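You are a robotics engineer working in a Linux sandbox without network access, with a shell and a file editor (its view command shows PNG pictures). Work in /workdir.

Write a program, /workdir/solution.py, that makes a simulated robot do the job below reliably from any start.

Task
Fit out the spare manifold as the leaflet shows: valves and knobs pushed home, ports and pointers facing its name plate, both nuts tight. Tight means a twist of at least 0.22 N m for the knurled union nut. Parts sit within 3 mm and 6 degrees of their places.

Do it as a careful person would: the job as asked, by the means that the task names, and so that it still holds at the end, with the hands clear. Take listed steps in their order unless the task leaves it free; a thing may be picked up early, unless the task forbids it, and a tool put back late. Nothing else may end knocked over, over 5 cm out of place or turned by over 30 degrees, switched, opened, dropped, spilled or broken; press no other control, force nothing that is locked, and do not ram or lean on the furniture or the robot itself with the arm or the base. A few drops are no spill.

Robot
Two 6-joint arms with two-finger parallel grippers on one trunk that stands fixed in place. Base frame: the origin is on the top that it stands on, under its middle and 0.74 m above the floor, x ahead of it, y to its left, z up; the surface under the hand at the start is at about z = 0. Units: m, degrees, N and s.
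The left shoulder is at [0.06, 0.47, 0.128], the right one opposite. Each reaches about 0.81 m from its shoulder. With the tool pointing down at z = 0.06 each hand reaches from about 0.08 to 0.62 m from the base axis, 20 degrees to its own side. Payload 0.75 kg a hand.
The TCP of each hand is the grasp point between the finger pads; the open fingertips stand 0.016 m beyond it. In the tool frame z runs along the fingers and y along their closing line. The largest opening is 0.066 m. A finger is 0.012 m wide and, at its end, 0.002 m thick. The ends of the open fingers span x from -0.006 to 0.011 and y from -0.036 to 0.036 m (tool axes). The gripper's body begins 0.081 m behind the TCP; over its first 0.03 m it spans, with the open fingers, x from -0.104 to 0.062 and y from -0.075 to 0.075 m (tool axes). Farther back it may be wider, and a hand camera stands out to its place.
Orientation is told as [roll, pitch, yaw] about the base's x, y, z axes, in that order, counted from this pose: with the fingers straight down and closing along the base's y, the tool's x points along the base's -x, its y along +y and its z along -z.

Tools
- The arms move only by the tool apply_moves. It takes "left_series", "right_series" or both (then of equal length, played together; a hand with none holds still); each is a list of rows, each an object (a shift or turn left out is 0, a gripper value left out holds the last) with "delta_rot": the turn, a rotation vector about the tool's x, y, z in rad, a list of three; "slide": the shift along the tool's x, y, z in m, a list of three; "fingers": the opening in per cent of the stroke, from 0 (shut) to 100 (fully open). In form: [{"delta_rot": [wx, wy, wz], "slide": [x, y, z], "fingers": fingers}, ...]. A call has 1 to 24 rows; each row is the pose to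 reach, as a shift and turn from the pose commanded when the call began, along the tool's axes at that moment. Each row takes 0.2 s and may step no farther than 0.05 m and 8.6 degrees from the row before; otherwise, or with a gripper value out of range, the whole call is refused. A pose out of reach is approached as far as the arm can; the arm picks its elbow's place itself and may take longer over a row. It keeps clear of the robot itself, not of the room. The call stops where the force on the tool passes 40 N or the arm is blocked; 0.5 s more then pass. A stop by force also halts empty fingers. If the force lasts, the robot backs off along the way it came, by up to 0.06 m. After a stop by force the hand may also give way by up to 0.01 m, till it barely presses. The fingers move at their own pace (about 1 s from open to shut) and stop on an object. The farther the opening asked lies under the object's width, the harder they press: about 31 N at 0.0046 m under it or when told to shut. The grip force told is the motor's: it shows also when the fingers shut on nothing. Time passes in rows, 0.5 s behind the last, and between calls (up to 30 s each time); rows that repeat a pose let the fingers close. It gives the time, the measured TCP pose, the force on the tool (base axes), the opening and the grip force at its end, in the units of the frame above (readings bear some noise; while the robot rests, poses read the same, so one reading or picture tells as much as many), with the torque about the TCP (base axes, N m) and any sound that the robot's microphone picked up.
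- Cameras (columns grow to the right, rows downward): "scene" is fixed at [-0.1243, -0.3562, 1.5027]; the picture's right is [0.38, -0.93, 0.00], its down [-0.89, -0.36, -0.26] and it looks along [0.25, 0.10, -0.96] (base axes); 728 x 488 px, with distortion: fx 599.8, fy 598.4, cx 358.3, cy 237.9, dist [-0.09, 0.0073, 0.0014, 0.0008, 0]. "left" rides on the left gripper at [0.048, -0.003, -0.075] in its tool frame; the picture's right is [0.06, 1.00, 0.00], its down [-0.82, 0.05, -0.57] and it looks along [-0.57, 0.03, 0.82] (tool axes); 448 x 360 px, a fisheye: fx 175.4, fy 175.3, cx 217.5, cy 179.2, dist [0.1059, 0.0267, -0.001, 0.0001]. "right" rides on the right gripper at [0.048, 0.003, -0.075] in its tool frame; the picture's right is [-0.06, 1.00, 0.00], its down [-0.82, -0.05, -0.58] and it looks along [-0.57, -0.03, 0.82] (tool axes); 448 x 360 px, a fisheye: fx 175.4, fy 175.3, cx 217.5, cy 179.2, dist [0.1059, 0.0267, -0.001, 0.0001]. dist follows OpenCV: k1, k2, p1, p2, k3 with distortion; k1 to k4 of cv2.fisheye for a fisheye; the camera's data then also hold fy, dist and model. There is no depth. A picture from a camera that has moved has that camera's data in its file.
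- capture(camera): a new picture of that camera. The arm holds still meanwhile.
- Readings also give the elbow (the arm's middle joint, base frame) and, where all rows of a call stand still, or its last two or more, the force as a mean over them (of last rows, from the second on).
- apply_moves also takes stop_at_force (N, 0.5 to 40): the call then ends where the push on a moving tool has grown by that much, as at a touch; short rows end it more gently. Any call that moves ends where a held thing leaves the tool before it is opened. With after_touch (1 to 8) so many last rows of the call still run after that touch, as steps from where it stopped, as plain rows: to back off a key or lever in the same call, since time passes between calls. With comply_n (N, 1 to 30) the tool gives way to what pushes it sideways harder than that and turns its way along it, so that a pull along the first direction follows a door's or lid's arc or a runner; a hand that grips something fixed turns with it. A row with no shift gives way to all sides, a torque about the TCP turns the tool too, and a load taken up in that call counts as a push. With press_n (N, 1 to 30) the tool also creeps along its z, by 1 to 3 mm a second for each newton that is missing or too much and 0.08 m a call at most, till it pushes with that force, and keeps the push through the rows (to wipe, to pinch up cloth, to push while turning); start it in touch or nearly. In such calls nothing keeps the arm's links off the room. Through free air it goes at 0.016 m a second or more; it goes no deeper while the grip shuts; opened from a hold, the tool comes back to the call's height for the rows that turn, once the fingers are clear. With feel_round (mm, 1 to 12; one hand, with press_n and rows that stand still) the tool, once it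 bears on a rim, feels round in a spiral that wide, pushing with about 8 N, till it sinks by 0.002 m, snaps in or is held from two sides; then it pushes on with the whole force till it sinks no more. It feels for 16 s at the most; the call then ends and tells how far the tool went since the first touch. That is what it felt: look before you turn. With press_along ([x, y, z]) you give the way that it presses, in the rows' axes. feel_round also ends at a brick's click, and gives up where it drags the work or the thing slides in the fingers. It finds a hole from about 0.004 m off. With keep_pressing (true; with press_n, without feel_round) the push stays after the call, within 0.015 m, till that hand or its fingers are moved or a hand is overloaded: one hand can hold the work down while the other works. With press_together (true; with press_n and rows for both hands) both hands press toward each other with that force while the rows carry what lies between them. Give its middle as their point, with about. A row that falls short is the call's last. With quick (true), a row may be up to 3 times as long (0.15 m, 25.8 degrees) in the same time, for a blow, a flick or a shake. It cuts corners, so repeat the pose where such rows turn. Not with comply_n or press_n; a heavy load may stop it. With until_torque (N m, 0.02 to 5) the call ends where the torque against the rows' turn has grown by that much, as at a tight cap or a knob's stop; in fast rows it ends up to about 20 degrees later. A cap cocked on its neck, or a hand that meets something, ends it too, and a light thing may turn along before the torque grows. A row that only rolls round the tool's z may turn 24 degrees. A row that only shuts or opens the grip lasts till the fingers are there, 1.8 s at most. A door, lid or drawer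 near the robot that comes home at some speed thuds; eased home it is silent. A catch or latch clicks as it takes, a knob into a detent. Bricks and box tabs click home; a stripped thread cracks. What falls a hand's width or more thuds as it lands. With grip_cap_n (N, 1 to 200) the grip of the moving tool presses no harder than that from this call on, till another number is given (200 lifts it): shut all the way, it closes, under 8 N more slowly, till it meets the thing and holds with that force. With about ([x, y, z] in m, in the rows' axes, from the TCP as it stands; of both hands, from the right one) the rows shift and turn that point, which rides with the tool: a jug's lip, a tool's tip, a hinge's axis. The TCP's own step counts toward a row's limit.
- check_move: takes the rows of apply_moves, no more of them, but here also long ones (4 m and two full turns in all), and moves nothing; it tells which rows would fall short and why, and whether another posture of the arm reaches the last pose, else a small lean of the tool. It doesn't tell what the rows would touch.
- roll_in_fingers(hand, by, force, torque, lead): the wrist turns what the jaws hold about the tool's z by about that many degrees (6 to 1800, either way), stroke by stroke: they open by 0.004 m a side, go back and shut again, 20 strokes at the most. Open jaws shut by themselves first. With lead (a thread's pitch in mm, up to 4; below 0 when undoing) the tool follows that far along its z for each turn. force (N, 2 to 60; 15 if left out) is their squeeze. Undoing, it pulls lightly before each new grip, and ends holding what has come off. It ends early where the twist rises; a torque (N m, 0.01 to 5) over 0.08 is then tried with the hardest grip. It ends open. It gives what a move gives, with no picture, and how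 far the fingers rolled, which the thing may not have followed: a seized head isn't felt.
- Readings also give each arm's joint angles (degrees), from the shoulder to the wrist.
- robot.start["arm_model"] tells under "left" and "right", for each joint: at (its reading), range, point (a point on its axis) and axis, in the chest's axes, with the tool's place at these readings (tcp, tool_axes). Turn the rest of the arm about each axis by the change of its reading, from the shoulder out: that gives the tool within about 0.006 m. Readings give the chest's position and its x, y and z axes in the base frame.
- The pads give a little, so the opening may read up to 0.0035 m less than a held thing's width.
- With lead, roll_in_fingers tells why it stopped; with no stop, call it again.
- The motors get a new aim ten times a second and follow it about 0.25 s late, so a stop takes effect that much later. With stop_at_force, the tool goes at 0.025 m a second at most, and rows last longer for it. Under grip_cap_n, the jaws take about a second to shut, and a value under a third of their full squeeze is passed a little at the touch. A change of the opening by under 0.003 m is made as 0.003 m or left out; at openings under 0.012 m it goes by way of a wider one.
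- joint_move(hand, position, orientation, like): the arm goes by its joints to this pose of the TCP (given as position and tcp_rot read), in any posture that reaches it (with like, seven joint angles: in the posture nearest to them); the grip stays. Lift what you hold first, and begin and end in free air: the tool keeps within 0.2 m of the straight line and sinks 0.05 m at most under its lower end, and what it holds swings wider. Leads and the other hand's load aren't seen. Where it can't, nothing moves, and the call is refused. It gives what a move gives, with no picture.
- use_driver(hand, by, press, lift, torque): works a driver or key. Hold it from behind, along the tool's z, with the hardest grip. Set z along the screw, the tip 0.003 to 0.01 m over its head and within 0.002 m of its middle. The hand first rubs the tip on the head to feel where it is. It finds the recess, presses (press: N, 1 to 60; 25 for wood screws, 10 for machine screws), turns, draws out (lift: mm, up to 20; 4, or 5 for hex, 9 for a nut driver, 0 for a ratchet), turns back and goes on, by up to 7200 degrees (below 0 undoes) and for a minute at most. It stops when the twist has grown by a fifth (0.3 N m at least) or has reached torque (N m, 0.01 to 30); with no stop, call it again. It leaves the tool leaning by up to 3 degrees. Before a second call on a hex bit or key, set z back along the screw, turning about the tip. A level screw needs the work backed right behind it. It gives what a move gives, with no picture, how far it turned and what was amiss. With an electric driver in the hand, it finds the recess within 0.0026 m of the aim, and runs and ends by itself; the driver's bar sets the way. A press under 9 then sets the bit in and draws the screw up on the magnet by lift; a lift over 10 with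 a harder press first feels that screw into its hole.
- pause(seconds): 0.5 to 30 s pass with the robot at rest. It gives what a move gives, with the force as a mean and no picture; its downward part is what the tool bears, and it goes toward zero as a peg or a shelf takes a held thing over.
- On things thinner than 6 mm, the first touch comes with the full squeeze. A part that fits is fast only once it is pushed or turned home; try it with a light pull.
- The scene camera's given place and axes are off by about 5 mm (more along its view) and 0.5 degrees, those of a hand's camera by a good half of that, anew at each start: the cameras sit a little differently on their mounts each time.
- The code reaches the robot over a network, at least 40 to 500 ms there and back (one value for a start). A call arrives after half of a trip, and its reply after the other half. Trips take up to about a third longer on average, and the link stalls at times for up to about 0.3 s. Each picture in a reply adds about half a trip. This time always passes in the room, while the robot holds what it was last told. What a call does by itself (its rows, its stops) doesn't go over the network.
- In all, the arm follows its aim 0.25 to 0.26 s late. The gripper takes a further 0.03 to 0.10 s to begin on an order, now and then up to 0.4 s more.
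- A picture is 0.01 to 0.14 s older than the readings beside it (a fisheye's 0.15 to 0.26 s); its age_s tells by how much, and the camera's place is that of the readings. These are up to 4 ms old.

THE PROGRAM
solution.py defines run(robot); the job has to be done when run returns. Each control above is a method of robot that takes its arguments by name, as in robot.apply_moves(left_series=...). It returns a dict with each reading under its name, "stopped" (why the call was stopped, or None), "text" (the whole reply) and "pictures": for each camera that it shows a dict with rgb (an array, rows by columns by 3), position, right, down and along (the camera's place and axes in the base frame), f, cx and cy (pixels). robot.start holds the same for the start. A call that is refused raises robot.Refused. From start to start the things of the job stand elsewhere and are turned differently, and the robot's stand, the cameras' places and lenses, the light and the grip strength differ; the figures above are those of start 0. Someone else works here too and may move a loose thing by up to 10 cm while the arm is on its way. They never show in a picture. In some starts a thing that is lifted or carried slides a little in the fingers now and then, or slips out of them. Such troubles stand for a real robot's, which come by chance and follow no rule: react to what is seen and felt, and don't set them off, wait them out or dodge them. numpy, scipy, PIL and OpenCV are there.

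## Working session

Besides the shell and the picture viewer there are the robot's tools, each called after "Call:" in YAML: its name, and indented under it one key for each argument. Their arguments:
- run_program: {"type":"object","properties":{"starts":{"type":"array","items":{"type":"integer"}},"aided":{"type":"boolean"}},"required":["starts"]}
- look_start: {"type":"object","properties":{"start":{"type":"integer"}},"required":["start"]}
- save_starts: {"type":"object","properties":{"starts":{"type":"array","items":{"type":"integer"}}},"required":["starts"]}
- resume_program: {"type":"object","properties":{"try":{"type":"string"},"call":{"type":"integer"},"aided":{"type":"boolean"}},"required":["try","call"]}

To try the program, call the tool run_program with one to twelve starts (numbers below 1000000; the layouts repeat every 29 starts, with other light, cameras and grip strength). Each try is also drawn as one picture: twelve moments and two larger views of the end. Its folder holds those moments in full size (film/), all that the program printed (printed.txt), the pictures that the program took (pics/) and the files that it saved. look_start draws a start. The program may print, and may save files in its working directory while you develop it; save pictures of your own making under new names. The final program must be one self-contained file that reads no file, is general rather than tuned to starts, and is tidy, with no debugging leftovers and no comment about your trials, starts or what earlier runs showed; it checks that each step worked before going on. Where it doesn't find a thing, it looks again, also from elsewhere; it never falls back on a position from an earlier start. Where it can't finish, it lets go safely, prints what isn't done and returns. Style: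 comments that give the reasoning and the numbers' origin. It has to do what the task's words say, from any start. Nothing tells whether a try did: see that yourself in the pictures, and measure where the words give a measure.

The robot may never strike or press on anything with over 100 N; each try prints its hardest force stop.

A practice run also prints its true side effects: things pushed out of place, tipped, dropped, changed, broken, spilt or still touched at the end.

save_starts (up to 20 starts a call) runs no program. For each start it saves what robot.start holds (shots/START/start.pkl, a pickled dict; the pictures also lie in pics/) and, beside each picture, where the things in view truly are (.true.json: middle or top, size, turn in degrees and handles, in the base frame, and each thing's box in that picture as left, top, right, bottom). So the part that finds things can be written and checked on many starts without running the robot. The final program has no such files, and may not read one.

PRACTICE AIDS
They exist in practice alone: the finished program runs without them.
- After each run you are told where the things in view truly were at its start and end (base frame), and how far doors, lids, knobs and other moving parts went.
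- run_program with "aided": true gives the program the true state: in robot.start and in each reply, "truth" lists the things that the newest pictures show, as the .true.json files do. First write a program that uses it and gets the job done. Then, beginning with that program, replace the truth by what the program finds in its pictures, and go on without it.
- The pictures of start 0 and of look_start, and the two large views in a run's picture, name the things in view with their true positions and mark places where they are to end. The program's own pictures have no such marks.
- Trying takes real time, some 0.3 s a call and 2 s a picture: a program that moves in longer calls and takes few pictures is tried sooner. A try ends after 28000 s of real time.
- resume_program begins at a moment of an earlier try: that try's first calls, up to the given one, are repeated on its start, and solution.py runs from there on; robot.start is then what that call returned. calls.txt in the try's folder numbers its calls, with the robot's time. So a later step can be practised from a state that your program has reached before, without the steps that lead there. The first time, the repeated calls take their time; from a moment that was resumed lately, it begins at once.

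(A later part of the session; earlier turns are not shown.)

```bash
cd /workdir && cat src/a_geom.py src/c_parts.py | head -190
```

```text
"""Fit out the spare manifold as its leaflet shows: centring rings on both ports, the hose nipple on the left one and the
blanking plug on the right, a union nut screwed tight over each; then four Y valves on the spigots and a knob in each valve,
all pushed home with their ports and pointers towards the name plate.

The arms' readings are off by degrees, while the parts fit to a millimetre. So everything is measured in the hand cameras'
pictures, by fitting the edges of simple shapes to them; the manifold itself serves to calibrate the arms. A part is seen
before it is taken, in the fingers, and again on its seat, and each next step follows from what was last seen.
"""

import functools
import itertools

import cv2
import numpy as np

cv2.setNumThreads(1)

MM = 1e-3
DEG = np.pi / 180
EX, EY, EZ = np.eye(3)


# ---------------------------------------------------------------------------------------------
# Geometry. A pose is a 4 x 4 matrix; a step is a shift and a rotation vector, six numbers.
# ---------------------------------------------------------------------------------------------

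def norm(v):
    return np.linalg.norm(v, axis=-1)


def unit(v):
    return v / np.maximum(norm(v), 1e-12)[..., None]


def rot(vector):
    """The rotation matrix of a rotation vector."""
    return cv2.Rodrigues(np.asarray(vector, float))[0]


def sine_vector(R):
    """The axis of a rotation times the sine of its angle."""
    return (R[..., [2, 0, 1], [1, 2, 0]] - R[..., [1, 2, 0], [2, 0, 1]]) / 2


def rotvec(R):
    """The rotation vector of a rotation matrix."""
    angle = np.arctan2(norm(sine_vector(R)), (np.trace(R) - 1) / 2)
    return unit(sine_vector(R)) * angle if angle < 3 else cv2.Rodrigues(np.array(R))[0].ravel()


def about(axis, angles):
    """Rotations about x, y or z (0, 1, 2) for an array of angles."""
    R = np.zeros(np.shape(angles) + (3, 3))
    i, j = (axis + 1) % 3, (axis + 2) % 3
    R[..., axis, axis] = 1
    R[..., i, i] = R[..., j, j] = np.cos(angles)
    R[..., j, i], R[..., i, j] = np.sin(angles), -np.sin(angles)
    return R


def pose(R=np.eye(3), p=(0, 0, 0)):
    """A pose, or an array of them."""
    T = np.zeros(np.broadcast_shapes(np.shape(R)[:-2], np.shape(p)[:-1]) + (4, 4))
    T[..., :3, :3], T[..., :3, 3], T[..., 3, 3] = R, p, 1
    return T


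def shift(x=0.0, y=0.0, z=0.0):
    return pose(p=np.stack(np.broadcast_arrays(x, y, z), -1))


def yaw(angles):
    return pose(about(2, angles))


def pitch(angles):
    return pose(about(1, angles))


def inv(T):
    R = np.swapaxes(T[..., :3, :3], -1, -2)
    return pose(R, -(R @ T[..., :3, 3:])[..., 0])


def apply(T, points):
    """Points given in the axes of pose T, in the outer axes."""
    return np.asarray(points) @ T[:3, :3].T + T[:3, 3]


def nudged(T, step):
    """T after a step in its own axes."""
    return T @ pose(rot(step[3:]), step[:3])


def step_between(A, B):
    """The step for which nudged(A, step) is B."""
    D = inv(A) @ B
    return np.r_[D[:3, 3], rotvec(D[:3, :3])]


def carry(T):
    """The matrix that turns a step in the axes of pose T into the same motion in the outer axes."""
    R, p = T[:3, :3], T[:3, 3]
    return np.block([[R, np.cross(np.eye(3), p) @ R], [np.zeros((3, 3)), R]])


def spread_of(mm, degrees):
    """Six standard deviations of a step."""
    return np.r_[np.broadcast_to(mm, 3) * MM, np.broadcast_to(degrees, 3) * DEG]


def known_to(mm, degrees, T=np.eye(4)):
    """The information matrix of a thing at pose T whose place is known so well in the outer axes."""
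    return carry(T).T @ np.diag(spread_of(mm, degrees) ** -2) @ carry(T)


def swing(a, b):
    """The smallest rotation that takes direction a to direction b."""
    normal = np.cross(a, b)
    if norm(normal) < 1e-9:
        return np.eye(3) if a @ b > 0 else rot(unit(np.cross(a, EX if abs(a[0]) < 0.9 else EY)) * np.pi)
    return rot(unit(normal) * np.arctan2(norm(normal), a @ b))


def angle_between(a, b):
    return np.arctan2(norm(np.cross(a, b)), np.sum(a * b, -1))


def wrap(angle):
    return (angle + np.pi) % (2 * np.pi) - np.pi


def heading(v):
    return np.arctan2(v[..., 1], v[..., 0])


def ramp(x, low, high):
    """0 at low, rising to 1 at high."""
    return np.clip((x - low) / (high - low), 0, 1)
# ---------------------------------------------------------------------------------------------
# The things of the job, in mm, as measured in close pictures. The bench frame has its origin
# under the middle of the manifold, y along it to the left, and the name plate towards -x.
# ---------------------------------------------------------------------------------------------

PORT_Y, PORT_TOP = 162.1, 90.0
SPIGOT_YS, COLLAR_TOP = (96, 32, -32, -96), 65.7
VALVE_LENGTH, STEM_LENGTH, HEAD_HEIGHT = 78, 21, 17.9
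SIDE_PORT = shift(z=38 * MM) @ pitch(63.1 * DEG)      # a valve's, in its own axes; it slants up towards +x


def make_manifold():
    s = Shape(1.5).box((-44.3, -195.3, 0), (44.3, 195.3, 5.2), DARK).rectangle((-41.3, -65.1), (-28.7, 65.1), 5.6)
    s.lathe([(19.8, -187.5), (23.9, -182.4), (23.9, 182.4), (19.8, 187.5)], (0, 0, 38), about(0, -np.pi / 2))
    for side in (1, -1):
        s.box((-28, side * 129.2 - 8.2, 5.2), (28, side * 129.2 + 8.2, 35.5), DARK)
        at = (0, side * PORT_Y, 0)
        s.lathe([(13.7, 50), (13.7, 74.6), (14, 74.6), (14, PORT_TOP)], at).circle(9.2, PORT_TOP, at)
        s.circle(2.7, 5.2, (34, side * 183.2, 0)).circle(2.7, 5.2, (-34, side * 183.2, 0))     # screws
    for y in SPIGOT_YS:
        s.lathe([(10.55, 50), (10.55, COLLAR_TOP), (6.27, COLLAR_TOP), (6.27, 85.5), (4.2, 88.3)], (0, y, 0))
    return s


def make_parts():
    ring = Shape(0.7).lathe([(7, -6), (7.6, -5.4), (7.6, 5.4), (7, 6)]).circle(5.7, 6).circle(5.7, -6, normals=((0, -1),) * 2)
    ring.lathe([(9, -2.5), (11.6, -2), (13, -0.6), (13, 0.6), (11.6, 2), (9, 2.5)], paint=RED)
    plug = Shape(0.7).lathe([(13.5, 0), (13.5, 5.9), (6.95, 5.9), (6.95, 39), (6, 40)], paint=RED)
    barbs = [(6.8, 15), (6.2, 22), (6.8, 22), (6.2, 29), (6.8, 29), (5.9, 40)]
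    nipple = Shape(0.7).lathe([(13.5, 0), (13.5, 5.8), (6.8, 5.8), *barbs]).circle(3.7, 40)
    nut = Shape(0.7).lathe([(20, 0), (20, 23), (18, 25)], paint=BLUE).circle(8.5, 25, paint=BLUE)
    nut.circle(14.5, 0, normals=((0, -1),) * 2, paint=BLUE)
    valve = Shape(1).lathe([(15, 0), (15, VALVE_LENGTH)], paint=DARK)
    valve.lathe([(14, 0), (14, 51.9)], SIDE_PORT[:3, 3] / MM, SIDE_PORT[:3, :3], DARK)
    knob = Shape(0.7).lathe([(3.8, -STEM_LENGTH), (4.8, -20), (4.8, 0), (14.55, 0), (14.55, 12.7), (10.1, HEAD_HEIGHT)], paint=CREAM)
    knob.box((10, -2.9, 1.5), (25.5, 2.9, 16.8), RED)                               # the pointer, towards +x
    return {'ring': ring, 'plug': plug, 'nipple': nipple, 'nut': nut, 'valve': valve, 'knob': knob}


def make_scenery():
    """What else stands on the bench, each with how widely it is searched from there (mm in x and y, degrees)."""
    fittings = Shape(2).box((-125, -62, 0), (125, 62, 6)).box((23, -54.5, 6), (114, 54.5, 28.5))
    for y in (30, -30):
        fittings.lathe([(12, 6), (12, 15)], (-6, y, 0))
    pins = Shape(2).box((-110, -80, 0), (110, 80, 6))
    for x, y in itertools.product((-72, 28), (36, -36)):
        pins.lathe([(6, 6), (6, 21.5)], (x, y, 0))
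    trap = Shape(2).box((-50, -86, 0), (50, 86, 6), DARK).box((-12, -58, 103), (12, 58, 115)).bulk((-36, -78, 6), (36, 78, 45))
    trap.bulk((-30, -50, 45), (30, 50, 100))
    for y in (44, -44):
        trap.lathe([(15, 115), (15, 133)], (0, y, 0), paint=DARK)
```

```bash
cd /workdir && cat src/d_view.py
```

```text
# ---------------------------------------------------------------------------------------------
# Pictures, and fitting a shape's edges to them.
# ---------------------------------------------------------------------------------------------

class View:
    """One picture with its lens. pose is the camera's: x right, y down, z along the view."""

    def __init__(self, picture):
        self.rgb = picture['rgb']
        u, _, v = np.linalg.svd(np.array([picture['right'], picture['down'], picture['along']], float).T)
        self.pose = pose(u @ v, picture['position'])
        self.focal = np.array([picture['f'], picture['fy']], np.float32)
        self.centre = np.array([picture['cx'], picture['cy']], np.float32)
        self.dist = [float(k) for k in picture['dist']]
        self.fisheye = picture['model'] == 'fisheye'
        self.arms = []                                           # the arms as they stood in it
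        self.clear = np.zeros(self.rgb.shape[:2], np.uint8)      # 1 where the room can be seen
        self.clear[3:-3, 3:-3] = 1
        if self.fisheye:                                         # black beyond 228 px from the middle
            rows, columns = np.indices(self.clear.shape)
            self.clear[np.hypot(columns - self.centre[0], rows - self.centre[1]) > 218] = 0

    @property
    def eye(self):
        return self.pose[:3, 3]

    def pixels(self, X):
        """Where points given in the camera's axes show."""
        x, y, z, k = X[..., 0], X[..., 1], X[..., 2], self.dist
        if self.fisheye:
            r = np.maximum(np.sqrt(x * x + y * y), 1e-9)
            t = np.arctan2(r, z)
            s = t * t
            scale = t * (1 + s * (k[0] + s * (k[1] + s * (k[2] + s * k[3])))) / r
            a, b = x * scale, y * scale
        else:
            x, y = x / z, y / z
            s = x * x + y * y
            scale = 1 + s * (k[0] + s * (k[1] + s * k[4]))
            a = x * scale + 2 * k[2] * x * y + k[3] * (s + 2 * x * x)
            b = y * scale + 2 * k[3] * x * y + k[2] * (s + 2 * y * y)
        return np.stack([a, b], -1) * self.focal + self.centre

    def project(self, points):
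        return self.pixels(apply(inv(self.pose), points))

    def rays(self, uv):
        """The directions, in the room, in which these pixels look."""
        m = (np.asarray(uv, float) - self.centre) / self.focal
        if self.fisheye:
            r = np.maximum(norm(m), 1e-9)[..., None]
            t = np.linspace(0, 1.5, 300)
            t = np.interp(r, t * np.polyval([*self.dist[3::-1], 1], t * t), t)
            X = np.concatenate([m / r * np.sin(t), np.cos(t)], -1)
        else:
            X = np.concatenate([m, np.ones_like(m[..., :1])], -1)
            for _ in range(6):
                X[..., :2] += m - (self.pixels(X) - self.centre) / self.focal
        return unit(X) @ self.pose[:3, :3].T

    def shows(self, uv):
        return sample(self.clear, uv, cv2.INTER_NEAREST) > 0

    @functools.lru_cache(maxsize=6)
    def slopes(self):
        """The slopes of the light across and down, and the gain that turns them into grey levels.
        The lens blurs light, not grey levels, so only the squared picture is steepest at an edge's true place."""
        light = cv2.GaussianBlur(np.square(self.rgb, dtype=np.float32), (0, 0), 0.6)
        gain = 0.5 / np.sqrt(light @ np.full(3, 1 / 3, np.float32) + 100)
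        return cv2.Scharr(light, -1, 1, 0, scale=1 / 32), cv2.Scharr(light, -1, 0, 1, scale=1 / 32), gain

    def tones(self):
        """Logarithms of red over green, blue over green and brightness, counted from the grey bench."""
        r, g, b = cv2.split(np.log(cv2.GaussianBlur(self.rgb.astype(np.float32), (0, 0), 0.5) + 6))
        bright = (self.clear > 0) & (g >= np.percentile(g[self.clear > 0][::7], 40))
        # The colour casts stay within these bounds; the blue board and the green table don't.
        grey = bright & (abs(b - r) < 0.27) & (r + b - 2 * g > -0.2)
        return [tone - np.median(tone[grey if grey.any() else bright][::7]) for tone in (r - g, b - g, g)]

    def paints(self):
        """For each paint and pixel, how well the two agree (0 to 255); steel has no colour of its own."""
        red, blue, light = self.tones()
        is_red = ramp(red, 0.15, 0.35) * ramp(blue + 1.3 * red, -0.2, 0)
        is_blue = ramp(blue - red, 0.55, 0.75)
        is_cream = ramp(-blue, 0.06, 0.13) * ramp(blue, -0.7, -0.5) * ramp(red, -0.1, -0.04) * (1 - is_red)
        is_dark = ramp(-light, 0.7, 1.1) * ramp(abs(blue - red), 0.35, 0.2)
        layers = [is_dark, is_red, is_blue, is_cream]
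        return (255 * np.array([1 - np.max(layers, 0), *layers])).astype(np.uint8)

    def paint_at(self, paint, uv):
        return sample(self.paints[paint], uv) / np.float32(255)


def sample(image, uv, how=cv2.INTER_LINEAR):
    """The image's values at an array of pixel places of any shape; 0 outside."""
    flat = np.asarray(uv, np.float32).reshape(-1, 2)
    padded = np.zeros((len(flat) // 256 + 1, 256, 2), np.float32)
    padded.reshape(-1, 2)[:len(flat)] = flat.clip(-9, 9999)
    values = cv2.remap(image, padded, None, how).reshape(-1, *image.shape[2:])
    return values[:len(flat)].reshape(np.shape(uv)[:-1] + image.shape[2:])


class Edges:
    """The edges of a thing that a view should show, and the image edges near each."""

    def __init__(self, view, thing, others=(), gap=2.0):
        self.view, self.to_camera = view, inv(view.pose) @ thing.pose
        P, tangents, outward, paint = thing.shape.edges(inv(self.to_camera)[:3, 3])
        uv, in_room = view.pixels(apply(self.to_camera, P)), apply(thing.pose, P)
        keep = np.flatnonzero(view.shows(uv))
        keep = keep[~hidden([thing], view.eye, in_room[keep], -0.25 * MM)]
        keep = keep[np.unique(np.floor(uv[keep] / gap) @ [1, 4096], return_index=True)[1]]
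        keep = keep[~hidden([*others, *view.arms], view.eye, in_room[keep], 1.2 * MM)]
        self.points, self.paint, self.uv = P[keep], paint[keep].astype(int), uv[keep]
        self.outline = np.any(outward[keep] != 0, 1)
        # How each point's pixel moves with the point, along the thing's three axes.
        moved = view.pixels(apply(self.to_camera, self.points[:, None] + 1e-5 * np.eye(3)))
        motion = (moved - self.uv[:, None]) / 1e-5
        self.normals = unit(np.einsum('ni,nij->nj', tangents[keep], motion))[:, ::-1] * [1, -1]
        across = np.einsum('nij,nj->ni', motion, self.normals)
        side = np.where(np.sum(across * outward[keep], 1) < 0, -1, 1)[:, None]
        self.normals *= side
        self.jacobian = np.c_[across, np.cross(self.points, across)] * side    # px across the edge for a unit step

    def search(self, reach, count=4):
        """The strongest image edges within reach across each edge: offsets (px) and strengths (0 to 1)."""
        offsets = np.arange(-reach - 0.5, reach + 0.75, 0.5)
        uv = self.uv[:, None] + offsets[:, None] * self.normals[:, None]
        gx, gy, gain = (sample(image, uv, cv2.INTER_CUBIC) for image in self.view.slopes())
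        across = np.sum((gx * self.normals[:, :1, None] + gy * self.normals[:, 1:, None]) ** 2, -1) / 3
        aligned = across / (np.sum(gx * gx + gy * gy, -1) / 3 + 1e-6)
        g = np.sqrt(across)
        before, here, after = g[:, :-2], g[:, 1:-1], g[:, 2:]
        # Grain makes slopes of 1 to 2 grey levels a pixel; from 10 on an edge counts nearly in full.
        contrast = (here * gain[:, 1:-1]) ** 2
        strength = contrast / (contrast + 5.0 ** 2) * aligned[:, 1:-1] ** 3
        strength *= (here >= before) & (here > after) & self.view.shows(uv[:, 1:-1])
        places = offsets[1:-1] + 0.25 * (before - after) / np.minimum(before - 2 * here + after, -1e-6)
        best = np.argsort(-strength, 1)[:, :count]
        strength = np.take_along_axis(strength, best, 1)
        return np.where(strength > 0, np.take_along_axis(places, best, 1), 0), strength

    def by_colour(self, offsets):
        """Rates image edges: a painted part's outline has that paint inside, and less of it outside."""
        weights = np.ones(offsets.shape)
        for paint in set(self.paint[self.outline]) - {STEEL}:
            these = self.outline & (self.paint == paint)
            uv, normals = self.uv[these, None], self.normals[these, None]
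            inside, outside = (self.view.paint_at(paint, uv + (offsets[these, :, None] + px) * normals) for px in (-1.7, 2.2))
            weights[these] = 0.1 + 0.9 * ramp(inside - outside, 0, 0.4)
        return weights


EDGE_NOISE = 1.2   # px; some 0.3 px at each point, but neighbours err alike


def fit(views, thing, stiffness, reaches=(8, 4, 2), others=(), prior=None):
    """A copy of the thing, moved till its edges lie on those of the pictures.

    stiffness is the information matrix of the pose prior (the thing's if left out), in its own axes.
    The copy tells the count of its edge points, the share of them that found an edge, and the pictures' information matrix.
    """
    prior = thing.pose if prior is None else prior
    thing = thing.at(thing.pose)
    for reach in reaches:
        thing.count, thing.share, thing.information, gathered = 0, 0.0, np.zeros((6, 6)), []
        for view in views:
            edges = Edges(view, thing, others, gap=2.0 if reach < 5 else 3.0)
            if len(edges.points) >= 8:
                offsets, strength = edges.search(reach)
                if thing.kind in SHAPES:
                    strength *= edges.by_colour(offsets)
                gathered.append((edges.jacobian, offsets, strength))
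        if not gathered:
            break
        J, offsets, strength = (np.concatenate(arrays) for arrays in zip(*gathered))
        pull, step = stiffness @ step_between(thing.pose, prior), np.zeros(6)
        # Each point is drawn to the image edges near it, within a window that narrows as the pose settles.
        for sigma in np.geomspace(reach / 2, max(0.5, reach / 5), 8):
            likely = strength * np.exp(-0.5 * ((offsets - (J @ step)[:, None]) / sigma) ** 2)
            total = likely.sum(1)
            found, sure = (likely * offsets).sum(1) / (total + 1e-12), total / (total + 0.12)
            weight = sure / max(EDGE_NOISE, sigma) ** 2
            thing.information = J.T @ (J * weight[:, None])
            step = np.linalg.solve(thing.information + stiffness, J.T @ (weight * found) + pull)
        thing.pose, thing.count, thing.share = nudged(thing.pose, step), len(sure), sure.mean()
    return thing


@functools.lru_cache(maxsize=3)
def edge_maps(view):
    """For eight directions, how near each pixel is to an edge across that direction."""
    gx, gy, gain = view.slopes()
    xx, xy, yy = ((a * b) @ np.full(3, 1 / 3, np.float32) * gain ** 2 for a, b in ((gx, gx), (gx, gy), (gy, gy)))
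    maps = []
    for phi in np.arange(8) * np.pi / 8:
        c, s = np.float32(np.cos(phi)), np.float32(np.sin(phi))
        across = c * c * xx + 2 * c * s * xy + s * s * yy
        strength = across / (across + 6.0 ** 2) * np.square(np.square(across / (xx + yy + 1e-6))) * view.clear
        maps.append(cv2.GaussianBlur(cv2.dilate(strength, np.ones((3, 3))), (0, 0), 2))
    return np.array(maps)


def sweep(views, thing, pivot, spread, others=(), count=3000):
    """Copies of the thing worth fitting, best first: it is tried at random steps of that spread in the axes of pivot."""
    prepared = []
    for view in views:
        edges = Edges(view, thing, others, gap=7.0)
        bins = np.round(heading(edges.normals) * 8 / np.pi).astype(int) % 8
        # Long parallel edges would outvote the few that fix the place along them.
        weight = (np.bincount(bins, minlength=8)[bins] + 10.0) ** -0.5
        prepared.append((view, apply(inv(pivot) @ thing.pose, edges.points), bins, weight, edge_maps(view)))

    def rate(steps):
        poses = pose(about(2, steps[:, 5]) @ about(1, steps[:, 4]) @ about(0, steps[:, 3]), steps[:, :3])
        score = 0
        for view, points, bins, weight, maps in prepared:
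            T = (inv(view.pose) @ pivot @ poses).astype(np.float32)
            uv = view.pixels(points.astype(np.float32) @ T[:, :3, :3].transpose(0, 2, 1) + T[:, None, :3, 3])
            uv = np.round(uv.clip(0, np.float32(maps.shape[:0:-1]) - 1)).astype(int)
            score = score + maps[bins, uv[..., 1], uv[..., 0]] @ weight
        return score, poses

    random = np.random.default_rng(0)
    steps = random.normal(size=(count, 6)) * spread
    steps = steps[np.argsort(-np.concatenate([rate(some)[0] for some in np.array_split(steps, count // 500)]))[:8]]
    for scale in (0.25, 0.12, 0.06):
        tries = steps[:, None] + random.normal(size=(len(steps), 60, 6)) * spread * scale
        tries[:, 0] = steps
        steps = tries[np.arange(len(steps)), rate(tries.reshape(-1, 6))[0].reshape(len(steps), -1).argmax(1)]
    scores, poses = rate(steps)
    return [thing.at(pivot @ T @ inv(pivot) @ thing.pose) for T in poses[np.argsort(-scores)]]


def best_of(fitted):
    return max(fitted, key=lambda thing: thing.share)


def loosely(thing, mm, degrees):
    """The information matrix for a thing whose middle and turn are known so well in the room's axes."""
    return known_to(mm, degrees, shift(*-thing.middle) @ thing.pose)
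```

```bash
cd /workdir && cat src/k_job.py src/l_run.py
```

```text
# ---------------------------------------------------------------------------------------------
# The job: the leaflet's steps, each checked before the next.
# ---------------------------------------------------------------------------------------------

# Heights of a part's origin over the bench in mm: at its first touch; where it has gone in far enough (a valve
# or knob may bind before it is down); where it is let go; where it then rests; and when it is fast.
HEIGHTS = {'ring': (96, 97.8, 94.5, 92, 92), 'nipple': (98, 97.3, 94, 94, 94), 'plug': (98, 97.3, 94, 94, 94),
           'nut': (134, 90.3, 87, 87, 80.7), 'valve': (88.3, 78.5, 73.5, 74.1, 65.8), 'knob': (164.6, 156, 151.5, 152.2, 143.9)}
TOPS = {'valve': VALVE_LENGTH * MM, 'knob': HEAD_HEIGHT * MM}
ASKEW = 4.5 * DEG                              # the 6 allowed, less what the pictures may be off by
PITCH, STROKE = 2 * MM, 300 * DEG              # the nuts' thread; how far the wrist turns in one grip
ELBOW_ROOM = Thing('room', Shape().bulk((-85, -230, 0), (85, 230, 50)), np.eye(4))     # no part is cleared away to here
TIGHT = 0.36                                   # N m: the 0.22 asked, and up to 0.14 that the wrist's friction adds to the reading


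class Seat:
    """A place on the manifold, and how far the work there has got."""

    def __init__(self, kind, y, name, under=None):
        self.kind, self.y, self.name, self.under = kind, y * MM, name, under
        self.entry, self.enough, self.release, self.loose, self.home = np.array(HEIGHTS[kind]) * MM
        self.part, self.pushed, self.done, self.tries = None, False, False, 0

    def pose_at(self, z, turned=0.0):
        """Ports and pointers face the name plate, at -x."""
        return shift(0, self.y, z) @ yaw(np.pi + turned)

    def turned(self):
        return 0.0 if is_round(self.kind) else wrap(heading(self.part.pose[:3, 0]) - np.pi)

    def goals(self, things):
        """The part may be set on at any turn from which it can be turned home past its neighbours."""
        poses, costs, free = self.pose_at(self.release, TURNS), np.zeros(len(TURNS)), slice(None)
        if not is_round(self.kind):
            beside = [thing for thing in things if thing.kind == self.kind and abs(thing.pose[1, 3] - self.y) > 0.02]
            touch = TURNS[gaps(placed(poses, SHAPES[self.kind].skin[:, :3]), beside).min(1) < 3 * MM]
            free = (TURNS > touch[touch < 0].max(initial=-9)) & (TURNS < touch[touch > 0].min(initial=9))
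            costs = 0.1 * abs(TURNS) + 0.5 * (TURNS != 0)
        return Goals(poses[free], costs[free], self.entry - self.release, self.enough - self.release)


def make_seats():
    """In the leaflet's order; left and right as seen from the name plate's side."""
    rings = [Seat('ring', PORT_Y, 'left centring ring'), Seat('ring', -PORT_Y, 'right centring ring')]
    ends = [Seat('nipple', PORT_Y, 'hose nipple', rings[0]), Seat('plug', -PORT_Y, 'blanking plug', rings[1])]
    nuts = [Seat('nut', PORT_Y, 'left union nut', ends[0]), Seat('nut', -PORT_Y, 'right union nut', ends[1])]
    valves = [Seat('valve', y, f'valve {n + 1}') for n, y in enumerate(SPIGOT_YS)]
    knobs = [Seat('knob', y, f'knob {n + 1}', valves[n]) for n, y in enumerate(SPIGOT_YS)]
    return rings + ends + nuts + valves + knobs


def examine(room, seat, height):
    """See from two sides that the seat's part stands on its axis, at that height or its last one; gives its true height."""
    part, others = seat.part, room.things(seat.part)
    guesses = [part.at(seat.pose_at(z, seat.turned())) for z in (height, part.pose[2, 3])]
    views = [room.look(room.working)]
    for _ in range(2):
        view = room.look_at(part.middle, 0.15, unlike=views, slant=50 * DEG)
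        views += [view] if view else []
        seen = max((refit(views, guess, others, (2, 2, 4), (3, 3, 10), (10, 6, 3, 2)) for guess in guesses), key=sureness)
        if sureness(seen) < 0.9:
            seen = max([seen, *shaken(views, seen, others)], key=lambda fitted: fitted.quality * (1 + 0.15 * (fitted is seen)))
        beside, tilt = norm(seen.pose[:2, 3] - (0, seat.y)), angle_between(seen.pose[:3, 2], EZ)
        highest = seat.loose + 2.5 * MM if is_round(seat.kind) else seat.enough + 1.5 * MM
        if beside < 2.5 * MM and tilt < 7 * DEG and seat.home - 3 * MM < seen.pose[2, 3] < highest and sureness(seen) > 0.6:
            part.pose = seat.pose_at(seen.pose[2, 3], heading(seen.pose[:3, 0]) - np.pi)
            return seen.pose[2, 3]
    if seat.pushed:                            # it has snapped on and can't have gone: the sight was poor
        part.pose = guesses[0].pose
        return height
    seat.part, seat.done = None, False
    if sureness(seen) < 0.6:
        lose(room, part)
    part.pose = seen.pose
    raise Trouble(f'the {seat.name} does not sit right')


def set_on(room, seat, part):
    """The part should now stand loosely on the seat; for a ring, nipple or plug that is all."""
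    seat.part = part
    examine(room, seat, seat.loose)
    seat.done = seat.loose == seat.home


def move(room, part, planner):
    """Look at a loose part, take it and set it down as the planner says; gives the goals that it went to."""
    views = inspect(room, part)
    things = room.things(part)
    plan = planner(holds_of(room, part, things), things)
    if np.isinf(plan.cost):
        raise Trouble(f'no hand can take the {part.kind} and set it down')
    take(room, plan.arm, part, plan.grasp, views)
    put(room, plan.arm, plan.goals)
    return plan.goals


def bring(room, seat, loose):
    """Take the handiest of the loose parts to the seat, or a stage nearer to it."""
    def cost(part):
        things = room.things(part)
        holds = holds_of(room, part, things)
        # Parts are taken from the seat's own side first, which leaves the others to the seats still to come.
        return min(direct_plan(room, holds, goals, things).cost, taking_cost(holds) + 8) - 3 * np.sign(seat.y) * part.middle[1] + part.troubles

    goals = seat.goals(room.things())
    part = min(loose, key=cost) if len(loose) > 1 else loose[0]
    part.troubles += 1
    if move(room, part, lambda holds, things: plan_for(room, seat.kind, holds, goals, things)) is goals:
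        set_on(room, seat, part)
    part.troubles -= 1


def from_above(room, seat, height, opening, turns, sides=(0, 180, 15, -15, 165, -165), aside=0.0):
    """Bring a hand over the seat, on one of these sides of the part, so that it can follow the part through these turns.
    Gives the arm and the tool's pose with its fingertips at that height and its z on the seat's axis, or aside of it."""
    grasps = grasp_table(yaw(np.array(sides) * DEG) @ pitch(np.pi) @ shift(-aside, 0, -TIP_Z * MM), opening - NARROW)
    poses, things = seat.pose_at(height, np.array(turns)), room.things(seat.part)
    costs = np.array([hold_costs(arm, poses, grasps, things).max(0) + 0.2 * (arm is not room.working) for arm in room.arms])
    if np.isinf(costs.min()):
        raise Trouble(f'no hand reaches the {seat.name} from above')
    which, side = np.unravel_index((costs + 0.02 * np.arange(len(sides))).argmin(), costs.shape)
    arm, tool = room.arms[which], poses[0] @ grasps['pose'][side]
    room.travel(arm, arm.solve(tool @ shift(z=-BACK)), opening, rest=1)
    room.look(arm)
    return arm, tool


def turn_home(room, seat):
    """Turn a valve or knob by its top till it faces the name plate."""
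    height, opening = seat.part.pose[2, 3], BANDS[seat.kind][0][1] * MM + WIDE
    arm, tool = from_above(room, seat, height + TOPS[seat.kind] - 14 * MM, opening, np.linspace(seat.turned(), 0, 19))
    close_in(arm, tool, 0.022)
    arm.grip(0)
    arm.line(arm.tool @ yaw(seat.turned()), rest=1, until_torque=0.3)
    let_go(arm, opening)
    seat.part.pose = seat.pose_at(height)
    examine(room, seat, height)


def push_home(room, seat):
    """Push with the fingertips, since a grip slides at about the force that is needed. On a valve they stand on either side of its bore."""
    top = seat.part.pose[2, 3] + TOPS[seat.kind]
    arm, tool = from_above(room, seat, top, 0.02 if seat.kind == 'valve' else 0.0, [0.0], aside=PAD_X * MM)
    arm.settle(tool @ shift(z=-5 * MM), 1.2 * MM, 3)
    arm.line(tool)
    for force in (12, 18, 23, 27):
        stopped = arm.send([arm.aim] * 9, press_n=force)
        snapped = 'snap' in str(room.link.readings.get('heard'))
        if stopped or snapped:
            break
    # The command has crept up to 45 mm below the tool, by an amount that isn't told.
    arm.send([arm.aim @ shift(z=-back) for back in np.arange(1, 7) * 0.016])
    seat.pushed = snapped
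    seat.pushed = examine(room, seat, seat.home) < seat.home + (4 if snapped else 2) * MM
    if not seat.pushed:
        raise Trouble(f'the {seat.name} did not go home')


def run_down(arm, tool, turn):
    """One stroke of the wrist with the nut in the grip; tells whether it met a rising twist."""
    for angle in np.linspace(0, STROKE, 5)[1:]:
        goal = tool @ yaw(angle) @ shift(z=PITCH * angle / (2 * np.pi))
        if arm.line(goal, turn=turn, until_torque=0.2) or arm.reading('ft_torque')[2] > 0.3:
            return True
    return False


def tighten(arm, tool):
    """A seated nut's twist rises by 0.04 N m a degree, so it is turned in small steps; gives the largest twist."""
    twists = []
    for angle in np.arange(3, 28, 3) * DEG:
        stopped = arm.line(tool @ yaw(angle), rest=1)
        twists.append(arm.reading('ft_torque')[2])
        if stopped or twists[-1] > TIGHT + 0.08:
            break
    return max(twists)


def screw_down(room, seat):
    """Turn the nut with the wrist, stroke by stroke, till it is tight."""
    opening = BANDS['nut'][0][1] * MM + 12 * MM
    arm, tool = from_above(room, seat, seat.loose + 5 * MM, opening, [0.0], TURNS / DEG)
    tool = tool @ yaw(-STROKE / 2 - arm.solve(tool)[5])
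    if arm.room_at(arm.solve(tool @ yaw(np.linspace(0, STROKE, 21))), opening, room.things(seat.part)).min() < MM:
        raise Trouble(f'the hand has no room to turn the {seat.name}')
    room.travel(arm, arm.solve(tool @ shift(z=-BACK)), rest=1)
    room.look(arm)
    close_in(arm, tool, 0.028)
    seated, twist = False, 0.0
    for stroke in range(9):
        arm.grip(0)
        if seated:
            seated, twist = False, tighten(arm, tool)
        else:
            # It seats after about three turns. The stop comes 0.25 s late, so from then on the wrist goes slowly.
            seated = run_down(arm, tool, (7.5 if stroke < 2 else 4) * DEG)
        if twist > TIGHT:
            break
        arm.grip(opening)
        arm.swing_to(arm.solve(tool))
        arm.settle(tool, 1.2 * MM, 3)
    let_go(arm, opening)
    height = examine(room, seat, seat.home)
    seat.done = twist > TIGHT and height < seat.home + 3 * MM
    if not seat.done:
        raise Trouble(f'the {seat.name} is not tight: {twist:.2f} N m')


def fasten(room, seat):
    """The next step for a part that stands at its seat."""
    if seat.kind == 'nut':
        screw_down(room, seat)
    elif abs(seat.turned()) > (ASKEW if seat.pushed else ASKEW / 1.5):
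        turn_home(room, seat)
    elif not seat.pushed:
        push_home(room, seat)
    else:
        seat.done = True


def check_turns(room, seats):
    """The work on its neighbours may have turned a valve or knob; its seat is then open again."""
    for seat in seats:
        if seat.pushed:
            examine(room, seat, seat.home)
            seat.done = abs(seat.turned()) <= ASKEW


def put_aside(room, arm, seat):
    """After a trouble, put down what the hand still holds, so that it can be taken anew."""
    measure_load(room, arm)
    holds, things = [(arm, present_grasp(arm))], room.things()
    plan = staging_plan(room, arm.load.kind, holds, seat.goals(things), things)
    if np.isinf(plan.cost):
        raise Trouble(f'there is no place to put the {arm.load.kind} down')
    put(room, arm, plan.goals)


def find_fallen(room, seat):
    """A part that has slipped out lies near where that happened, unless it fell onto its seat."""
    part, room.fallen = room.fallen, None
    if part.kind == seat.kind and norm(part.pose[:2, 3] - (0, seat.y)) < 0.015:
        room.parts.append(part)
        set_on(room, seat, part)
    else:
        search_near(room, part.middle)


def in_the_way(room, loose, fitted):
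    """A loose valve or knob that the hands could hardly take once the fitted ones stand on the manifold, or None.
    It must then have eight good grasps, since a millimetre of doubt may rule out the best few."""
    for part in loose:
        near = norm(np.maximum(abs(part.middle[:2]) - (0, PORT_Y), 0)) < 0.13
        if near and not is_round(part.kind) and not part.looked_after:
            part.looked_after = True
            now, later = (taking_cost(holds_of(room, part, room.things(part) + more), 7) for more in ([], fitted))
            if later >= max(5, now + 1.5):
                return part
    return None


def advance(room, seat, seats):
    """Do what the seat needs next, from what is known now."""
    loose = [part for part in room.parts if not any(part is s.part for s in seats)]
    fitted = [Thing(s.kind, SHAPES[s.kind], s.pose_at(s.home)) for s in seats]
    room.searches *= bool(missing(room))
    if holding := [arm for arm in room.arms if arm.load]:
        put_aside(room, holding[0], seat)
    elif room.fallen:
        find_fallen(room, seat)
    elif missing(room) and room.searches < 3:
        search_again(room)
    elif seat.part:
        fasten(room, seat)
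    elif part := in_the_way(room, loose, fitted):
        move(room, part, lambda holds, things: direct_plan(room, holds, free_places(room, part.kind, things + [ELBOW_ROOM]), things))
    elif mine := [part for part in loose if part.kind == seat.kind]:
        bring(room, seat, mine)


def attempt(room, name, step, *arguments):
    """Do a step and tell whether it worked; what went wrong is printed."""
    try:
        step(room, *arguments)
    except (Trouble, room.link.robot.Refused) as trouble:
        print(f'{name}: {trouble}')
        return False
    return True


def work(room, seats):
    """Always work at the first seat that is still open; each gets a limited number of tries."""
    while seat := next((s for s in seats if not s.done and s.tries < 16 and (s.under is None or s.under.done)), None):
        seat.tries += 1
        attempt(room, seat.name, advance, seat, seats)
def wind_up(room):
    """Put down whatever is still held, and take the hands clear."""
    for arm in room.arms:
        if arm.load:
            put(room, arm, free_places(room, arm.load.kind, room.things()))
    if room.working:
        room.park(room.working)


def take_stock(room):
    views = survey(room)
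    find_scenery(room, views)
    search(room, views)


def run(robot):
    room, seats = Room(robot), make_seats()
    if attempt(room, 'Survey', take_stock):
        work(room, seats)
        for _ in range(2):
            attempt(room, 'Last check', check_turns, seats)
            if all(seat.done for seat in seats):
                break
            work(room, seats)
    any(attempt(room, 'Winding up', wind_up) for _ in range(3))
    left = [seat.name for seat in seats if not seat.done]
    print(f'Not done: {", ".join(left)}' if left else 'The manifold is fitted out.')
```

```bash
cd /workdir && cat src/j_hand.py
```

```text
# ---------------------------------------------------------------------------------------------
# Handling a part: taking it, seeing how it sits in the fingers, and setting it down.
# ---------------------------------------------------------------------------------------------

HOVER = 14 * MM                                # a carried part stops this far above its first touch
# Where a part catches on a rim, it is tried again so far off (mm): along the line of sight, on which its place is least sure, and across.
OFFSETS = [(0, 0), (0, 0), (1.5, 0), (-1.5, 0), (0, 1.5), (0, -1.5), (3, 0), (-3, 0)]


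def lose(room, part):
    """The part isn't where it was thought to be: look for it round there."""
    room.parts.remove(part)
    search_near(room, part.middle)
    raise Trouble(f'a {part.kind} was not where it had been seen')


def review(room, view, part):
    """Someone may have moved a part: see that those round this one are still there."""
    for other in room.parts[:]:
        if other is not part and other.middle[2] < 0.06 and norm(other.middle - part.middle) < 0.15:
            others = room.things(other)
            if visible(view, other, others) > 0.9 and sureness(refit([view], other, others, 3, 5)) < 0.45:
                lose(room, other)


def inspect(room, part, unlike=()):
    """Look at a loose part closely, and take over how it really lies."""
    view = room.look_at(part.middle, 0.17, unlike=unlike, slant=25 * DEG)
    if view is None:
        return []
    views, others = [view, *unlike], room.things(part)
    seen = recognise(views, [], others, part)
    if sureness(seen) < 1 and not unlike:
        return inspect(room, part, views)
    if sureness(seen) < 0.7:
        lose(room, part)
    part.pose = seen.pose
    review(room, view, part)
    return views


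def opening_for(arm, tool, width, things):
    """The widest opening round a part of that width that leaves the fingers as much room as a narrow one."""
    openings = width + np.linspace(WIDE, NARROW, 5)
    q = arm.solve(tool @ shift(z=-np.array([0.004, 0.015, 0.03])))
    spare = np.array([arm.room_at(q, opening, things).min() for opening in openings])
    return openings[np.argmax(spare >= min(spare[-1], 5 * MM) - 0.2 * MM)]


def close_in(arm, tool, back):
    """From so far back along its z, bring the tool to that pose; where something is in the way, back out."""
    arm.settle(tool @ shift(z=-back), 2.5 * MM, 2)
    arm.settle(tool, 1.5 * MM, 3, pace=8 * MM)
    if arm.miss(tool) > 3.5 * MM:
        arm.adrift = True
        arm.line(tool @ shift(z=-BACK))
        raise Trouble('the fingers met something')


def let_go(arm, opening):
    arm.grip(opening)
    arm.line(arm.tool @ shift(z=-BACK), pace=12 * MM, rest=1)


def take(room, arm, part, grasp, views):
    """Grip the part and lift it. The last look, along the fingers, leaves little of the arm's errors between hand and part."""
    others = room.things(part)
    opening = opening_for(arm, part.pose @ grasp['pose'], grasp['width'], others)
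    room.travel(arm, arm.solve(part.pose @ grasp['pose'] @ shift(z=-BACK)), opening, rest=1)
    view = room.look(arm)
    # A sight from above tells height and tilt poorly, so those are mostly kept.
    seen = refit([view], refit([view, *views], part, others, (2, 2, 0.7), (2, 2, 5)), others, (1.5, 1.5, 0.4), (1, 1, 2))
    if sureness(seen) < 0.6:
        lose(room, part)
    part.pose, tool = seen.pose, seen.pose @ grasp['pose']
    if arm.room_at(arm.solve(tool), opening, others) < 0.5 * MM:      # keep the fingertips off what it lies on
        tool = tool @ shift(z=-1.5 * MM)
    part.failed.append(tool[:3, :3])           # till it has worked
    close_in(arm, tool, 0.032)
    arm.grip(0)
    if not -7 * MM < arm.width - grasp['width'] < 4 * MM:            # the pads give by up to 3.5 mm
        let_go(arm, max(opening, arm.width + NARROW))
        raise Trouble(f'the fingers did not close on the {part.kind} as planned')
    room.parts.remove(part)
    arm.load, arm.grasp, arm.sight, part.failed = part, grasp, None, []
    part.pose = inv(arm.tool) @ part.pose
    arm.line(shift(z=LIFT) @ arm.tool, pace=10 * MM, rest=1)
    measure_load(room, arm)


def check_load(room, arm):
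    if arm.width < arm.grasp['width'] / 2:
        room.fallen, arm.load = arm.load.at(arm.tool @ arm.load.pose), None
        raise Trouble(f'a {room.fallen.kind} slipped out of the fingers')


def present_grasp(arm):
    return grasp_table(inv(arm.load.pose)[None], arm.grasp['width'], arm.grasp['band'])


def has_slid(old, new, part, elsewhere):
    """Whether the part's edges in the old view have left their pixels in the new one, as they would with the part elsewhere.
    The camera rides with the hand, so this holds whatever the light and the background do."""
    edges = Edges(old, part)
    before, strength = edges.search(1.5, count=1)
    edges.view = new
    after, still = edges.search(2.5)
    telling = strength[:, 0] * (abs(edges.jacobian @ step_between(part.pose, elsewhere.pose)) > 1.2)
    return telling @ (still * (abs(after - before) < 0.5)).max(1) < 0.3 * telling.sum()     # 0.6 stay on a part at rest


def measure_load(room, arm):
    """See how the part sits in the fingers."""
    check_load(room, arm)
    view, load, things = room.look(arm), arm.load, room.things()
    # The pads centre the band and set the axis square to the closing line; it may slide and pivot between them.
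    band = load.pose @ arm.grasp['band']
    middle, axis = band[:3, 3] * (1, 0, 1), unit(band[:3, 2] * (1, 0, 1))
    pads = arm.tool @ pose(np.c_[np.cross(EY, axis), EY, axis], middle)
    guess = load.at(arm.tool @ pose(swing(band[:3, 2], axis) @ band[:3, :3], middle) @ inv(arm.grasp['band']))
    between_pads = inv(guess.pose) @ pads
    if load.kind == 'valve':                   # the grip flattens its rubber by up to 5 mm; the pads give by 0.9 mm
        share = min((arm.width + 0.9 * MM) / arm.grasp['width'], 1)
        guess.shape = Squashed(load.shape, between_pads[:3, 3], between_pads[:3, 1], share)
    # Only a knob's pointer shows its roll; a valve's port is mostly behind a finger.
    roll = 2 if load.kind == 'knob' else 0.2

    def fitted(start, mm, degrees):
        stiffness = known_to((mm, 0.3, mm), (1.5, degrees, roll * degrees), inv(between_pads))
        return rated([view], fit([view], start, stiffness, (10, 6, 3, 2), things, guess.pose), things)

    near = fitted(guess, 2, 3)
    slid = [fitted(start, 6, 15) for start in sweep([view], guess, pads, spread_of((5, 0.3, 5), (1, 15, 8 * roll)), things)[:3]]
    # A fit counts by the edge points that bear it out, less 2 % for each mm of slide that it stands for.
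    seen = max([near, *slid], key=lambda part: part.quality * part.count
               / (1 + 0.05 * (part is not near) + 0.02 * norm(part.skin - guess.skin).mean() / MM))
    # The first sight, against the bare bench, is the best; it is kept till the part has slid.
    if arm.sight:
        arm.sight.pose = view.pose
    if sureness(seen) > 0.8 and (arm.sight is None or has_slid(arm.sight, view, guess, seen)):
        load.pose, arm.sight = inv(arm.tool) @ seen.pose, view


def hover(room, arm, goals):
    """Bring the held part over the best of the goals and see it there; gives that goal.
    If it sits so deep in the fingers that they would touch first, it may be let go 3 mm higher."""
    things, chosen = room.things(), None
    for _ in range(4):
        exact, higher = (goals.rate(arm, present_grasp(arm), things, up)[:, 0] for up in (0, 3 * MM))
        costs = np.minimum(exact, higher + 4)
        if np.isinf(costs.min(initial=np.inf)):
            break
        if chosen is not None and np.isfinite(costs[chosen]):
            return goals.poses[chosen]
        chosen = costs.argmin()
        room.travel(arm, arm.solve(shift(z=goals.entry + HOVER) @ goals.poses[chosen] @ inv(arm.load.pose)), rest=1)
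        measure_load(room, arm)
    raise Trouble(f'the {arm.load.kind} sits in the fingers so that it cannot be set down there')


def sink(arm, tool, entry):
    """Lower the tool towards that pose in short steps; gives how far above it the tool ends. It presses
    with about 0.7 N for each mm that it is held up, and some 8 N take a part over a chamfer."""
    for height in np.append(np.arange(entry - 5 * MM, 2 * MM, -7 * MM), -0.5 * MM):
        if arm.line(shift(z=height) @ tool, pace=4 * MM) or arm.tool[2, 3] - tool[2, 3] > height + 8 * MM:
            break
    # The bores of valves and knobs narrow at a ledge, 6 mm short of where the part rests. It is felt past that.
    for spiral in (3, 4):
        if not is_round(arm.load.kind) and 3 * MM < arm.tool[2, 3] - tool[2, 3] < entry - 3 * MM:
            arm.send([arm.aim] * 3, press_n=6, feel_round=spiral, press_along=(-arm.tool[2, :3]).tolist())
    return arm.tool[2, 3] - tool[2, 3]


def put(room, arm, goals):
    """Set the held part down at the best of the goals and let go; on the bench any touch will do."""
    part = arm.load
    for along, across in OFFSETS:
        goal = hover(room, arm, goals)
        if goals.entry:
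            arm.settle(shift(z=goals.entry + 5 * MM) @ goal @ inv(part.pose), 1.2 * MM, 3, rest=1)
            measure_load(room, arm)
        sight = yaw(heading((goal - arm.tool @ arm.mount)[:3, 3]))
        tool = shift(*apply(sight, (along * MM, across * MM, 0))) @ goal @ inv(part.pose)
        arm.settle(shift(z=goals.entry + 4 * MM) @ tool, 1.5 * MM, 2)
        if (short := sink(arm, tool, goals.entry)) < goals.play:
            break
        arm.line(shift(z=goals.entry + HOVER) @ tool, pace=8 * MM)
    else:
        raise Trouble(f'the {part.kind} did not go down into its place')
    check_load(room, arm)
    opening = opening_for(arm, tool, arm.grasp['width'], room.things())
    arm.load, part.pose = None, shift(z=short) @ goal
    room.parts.append(part)
    let_go(arm, opening)
```

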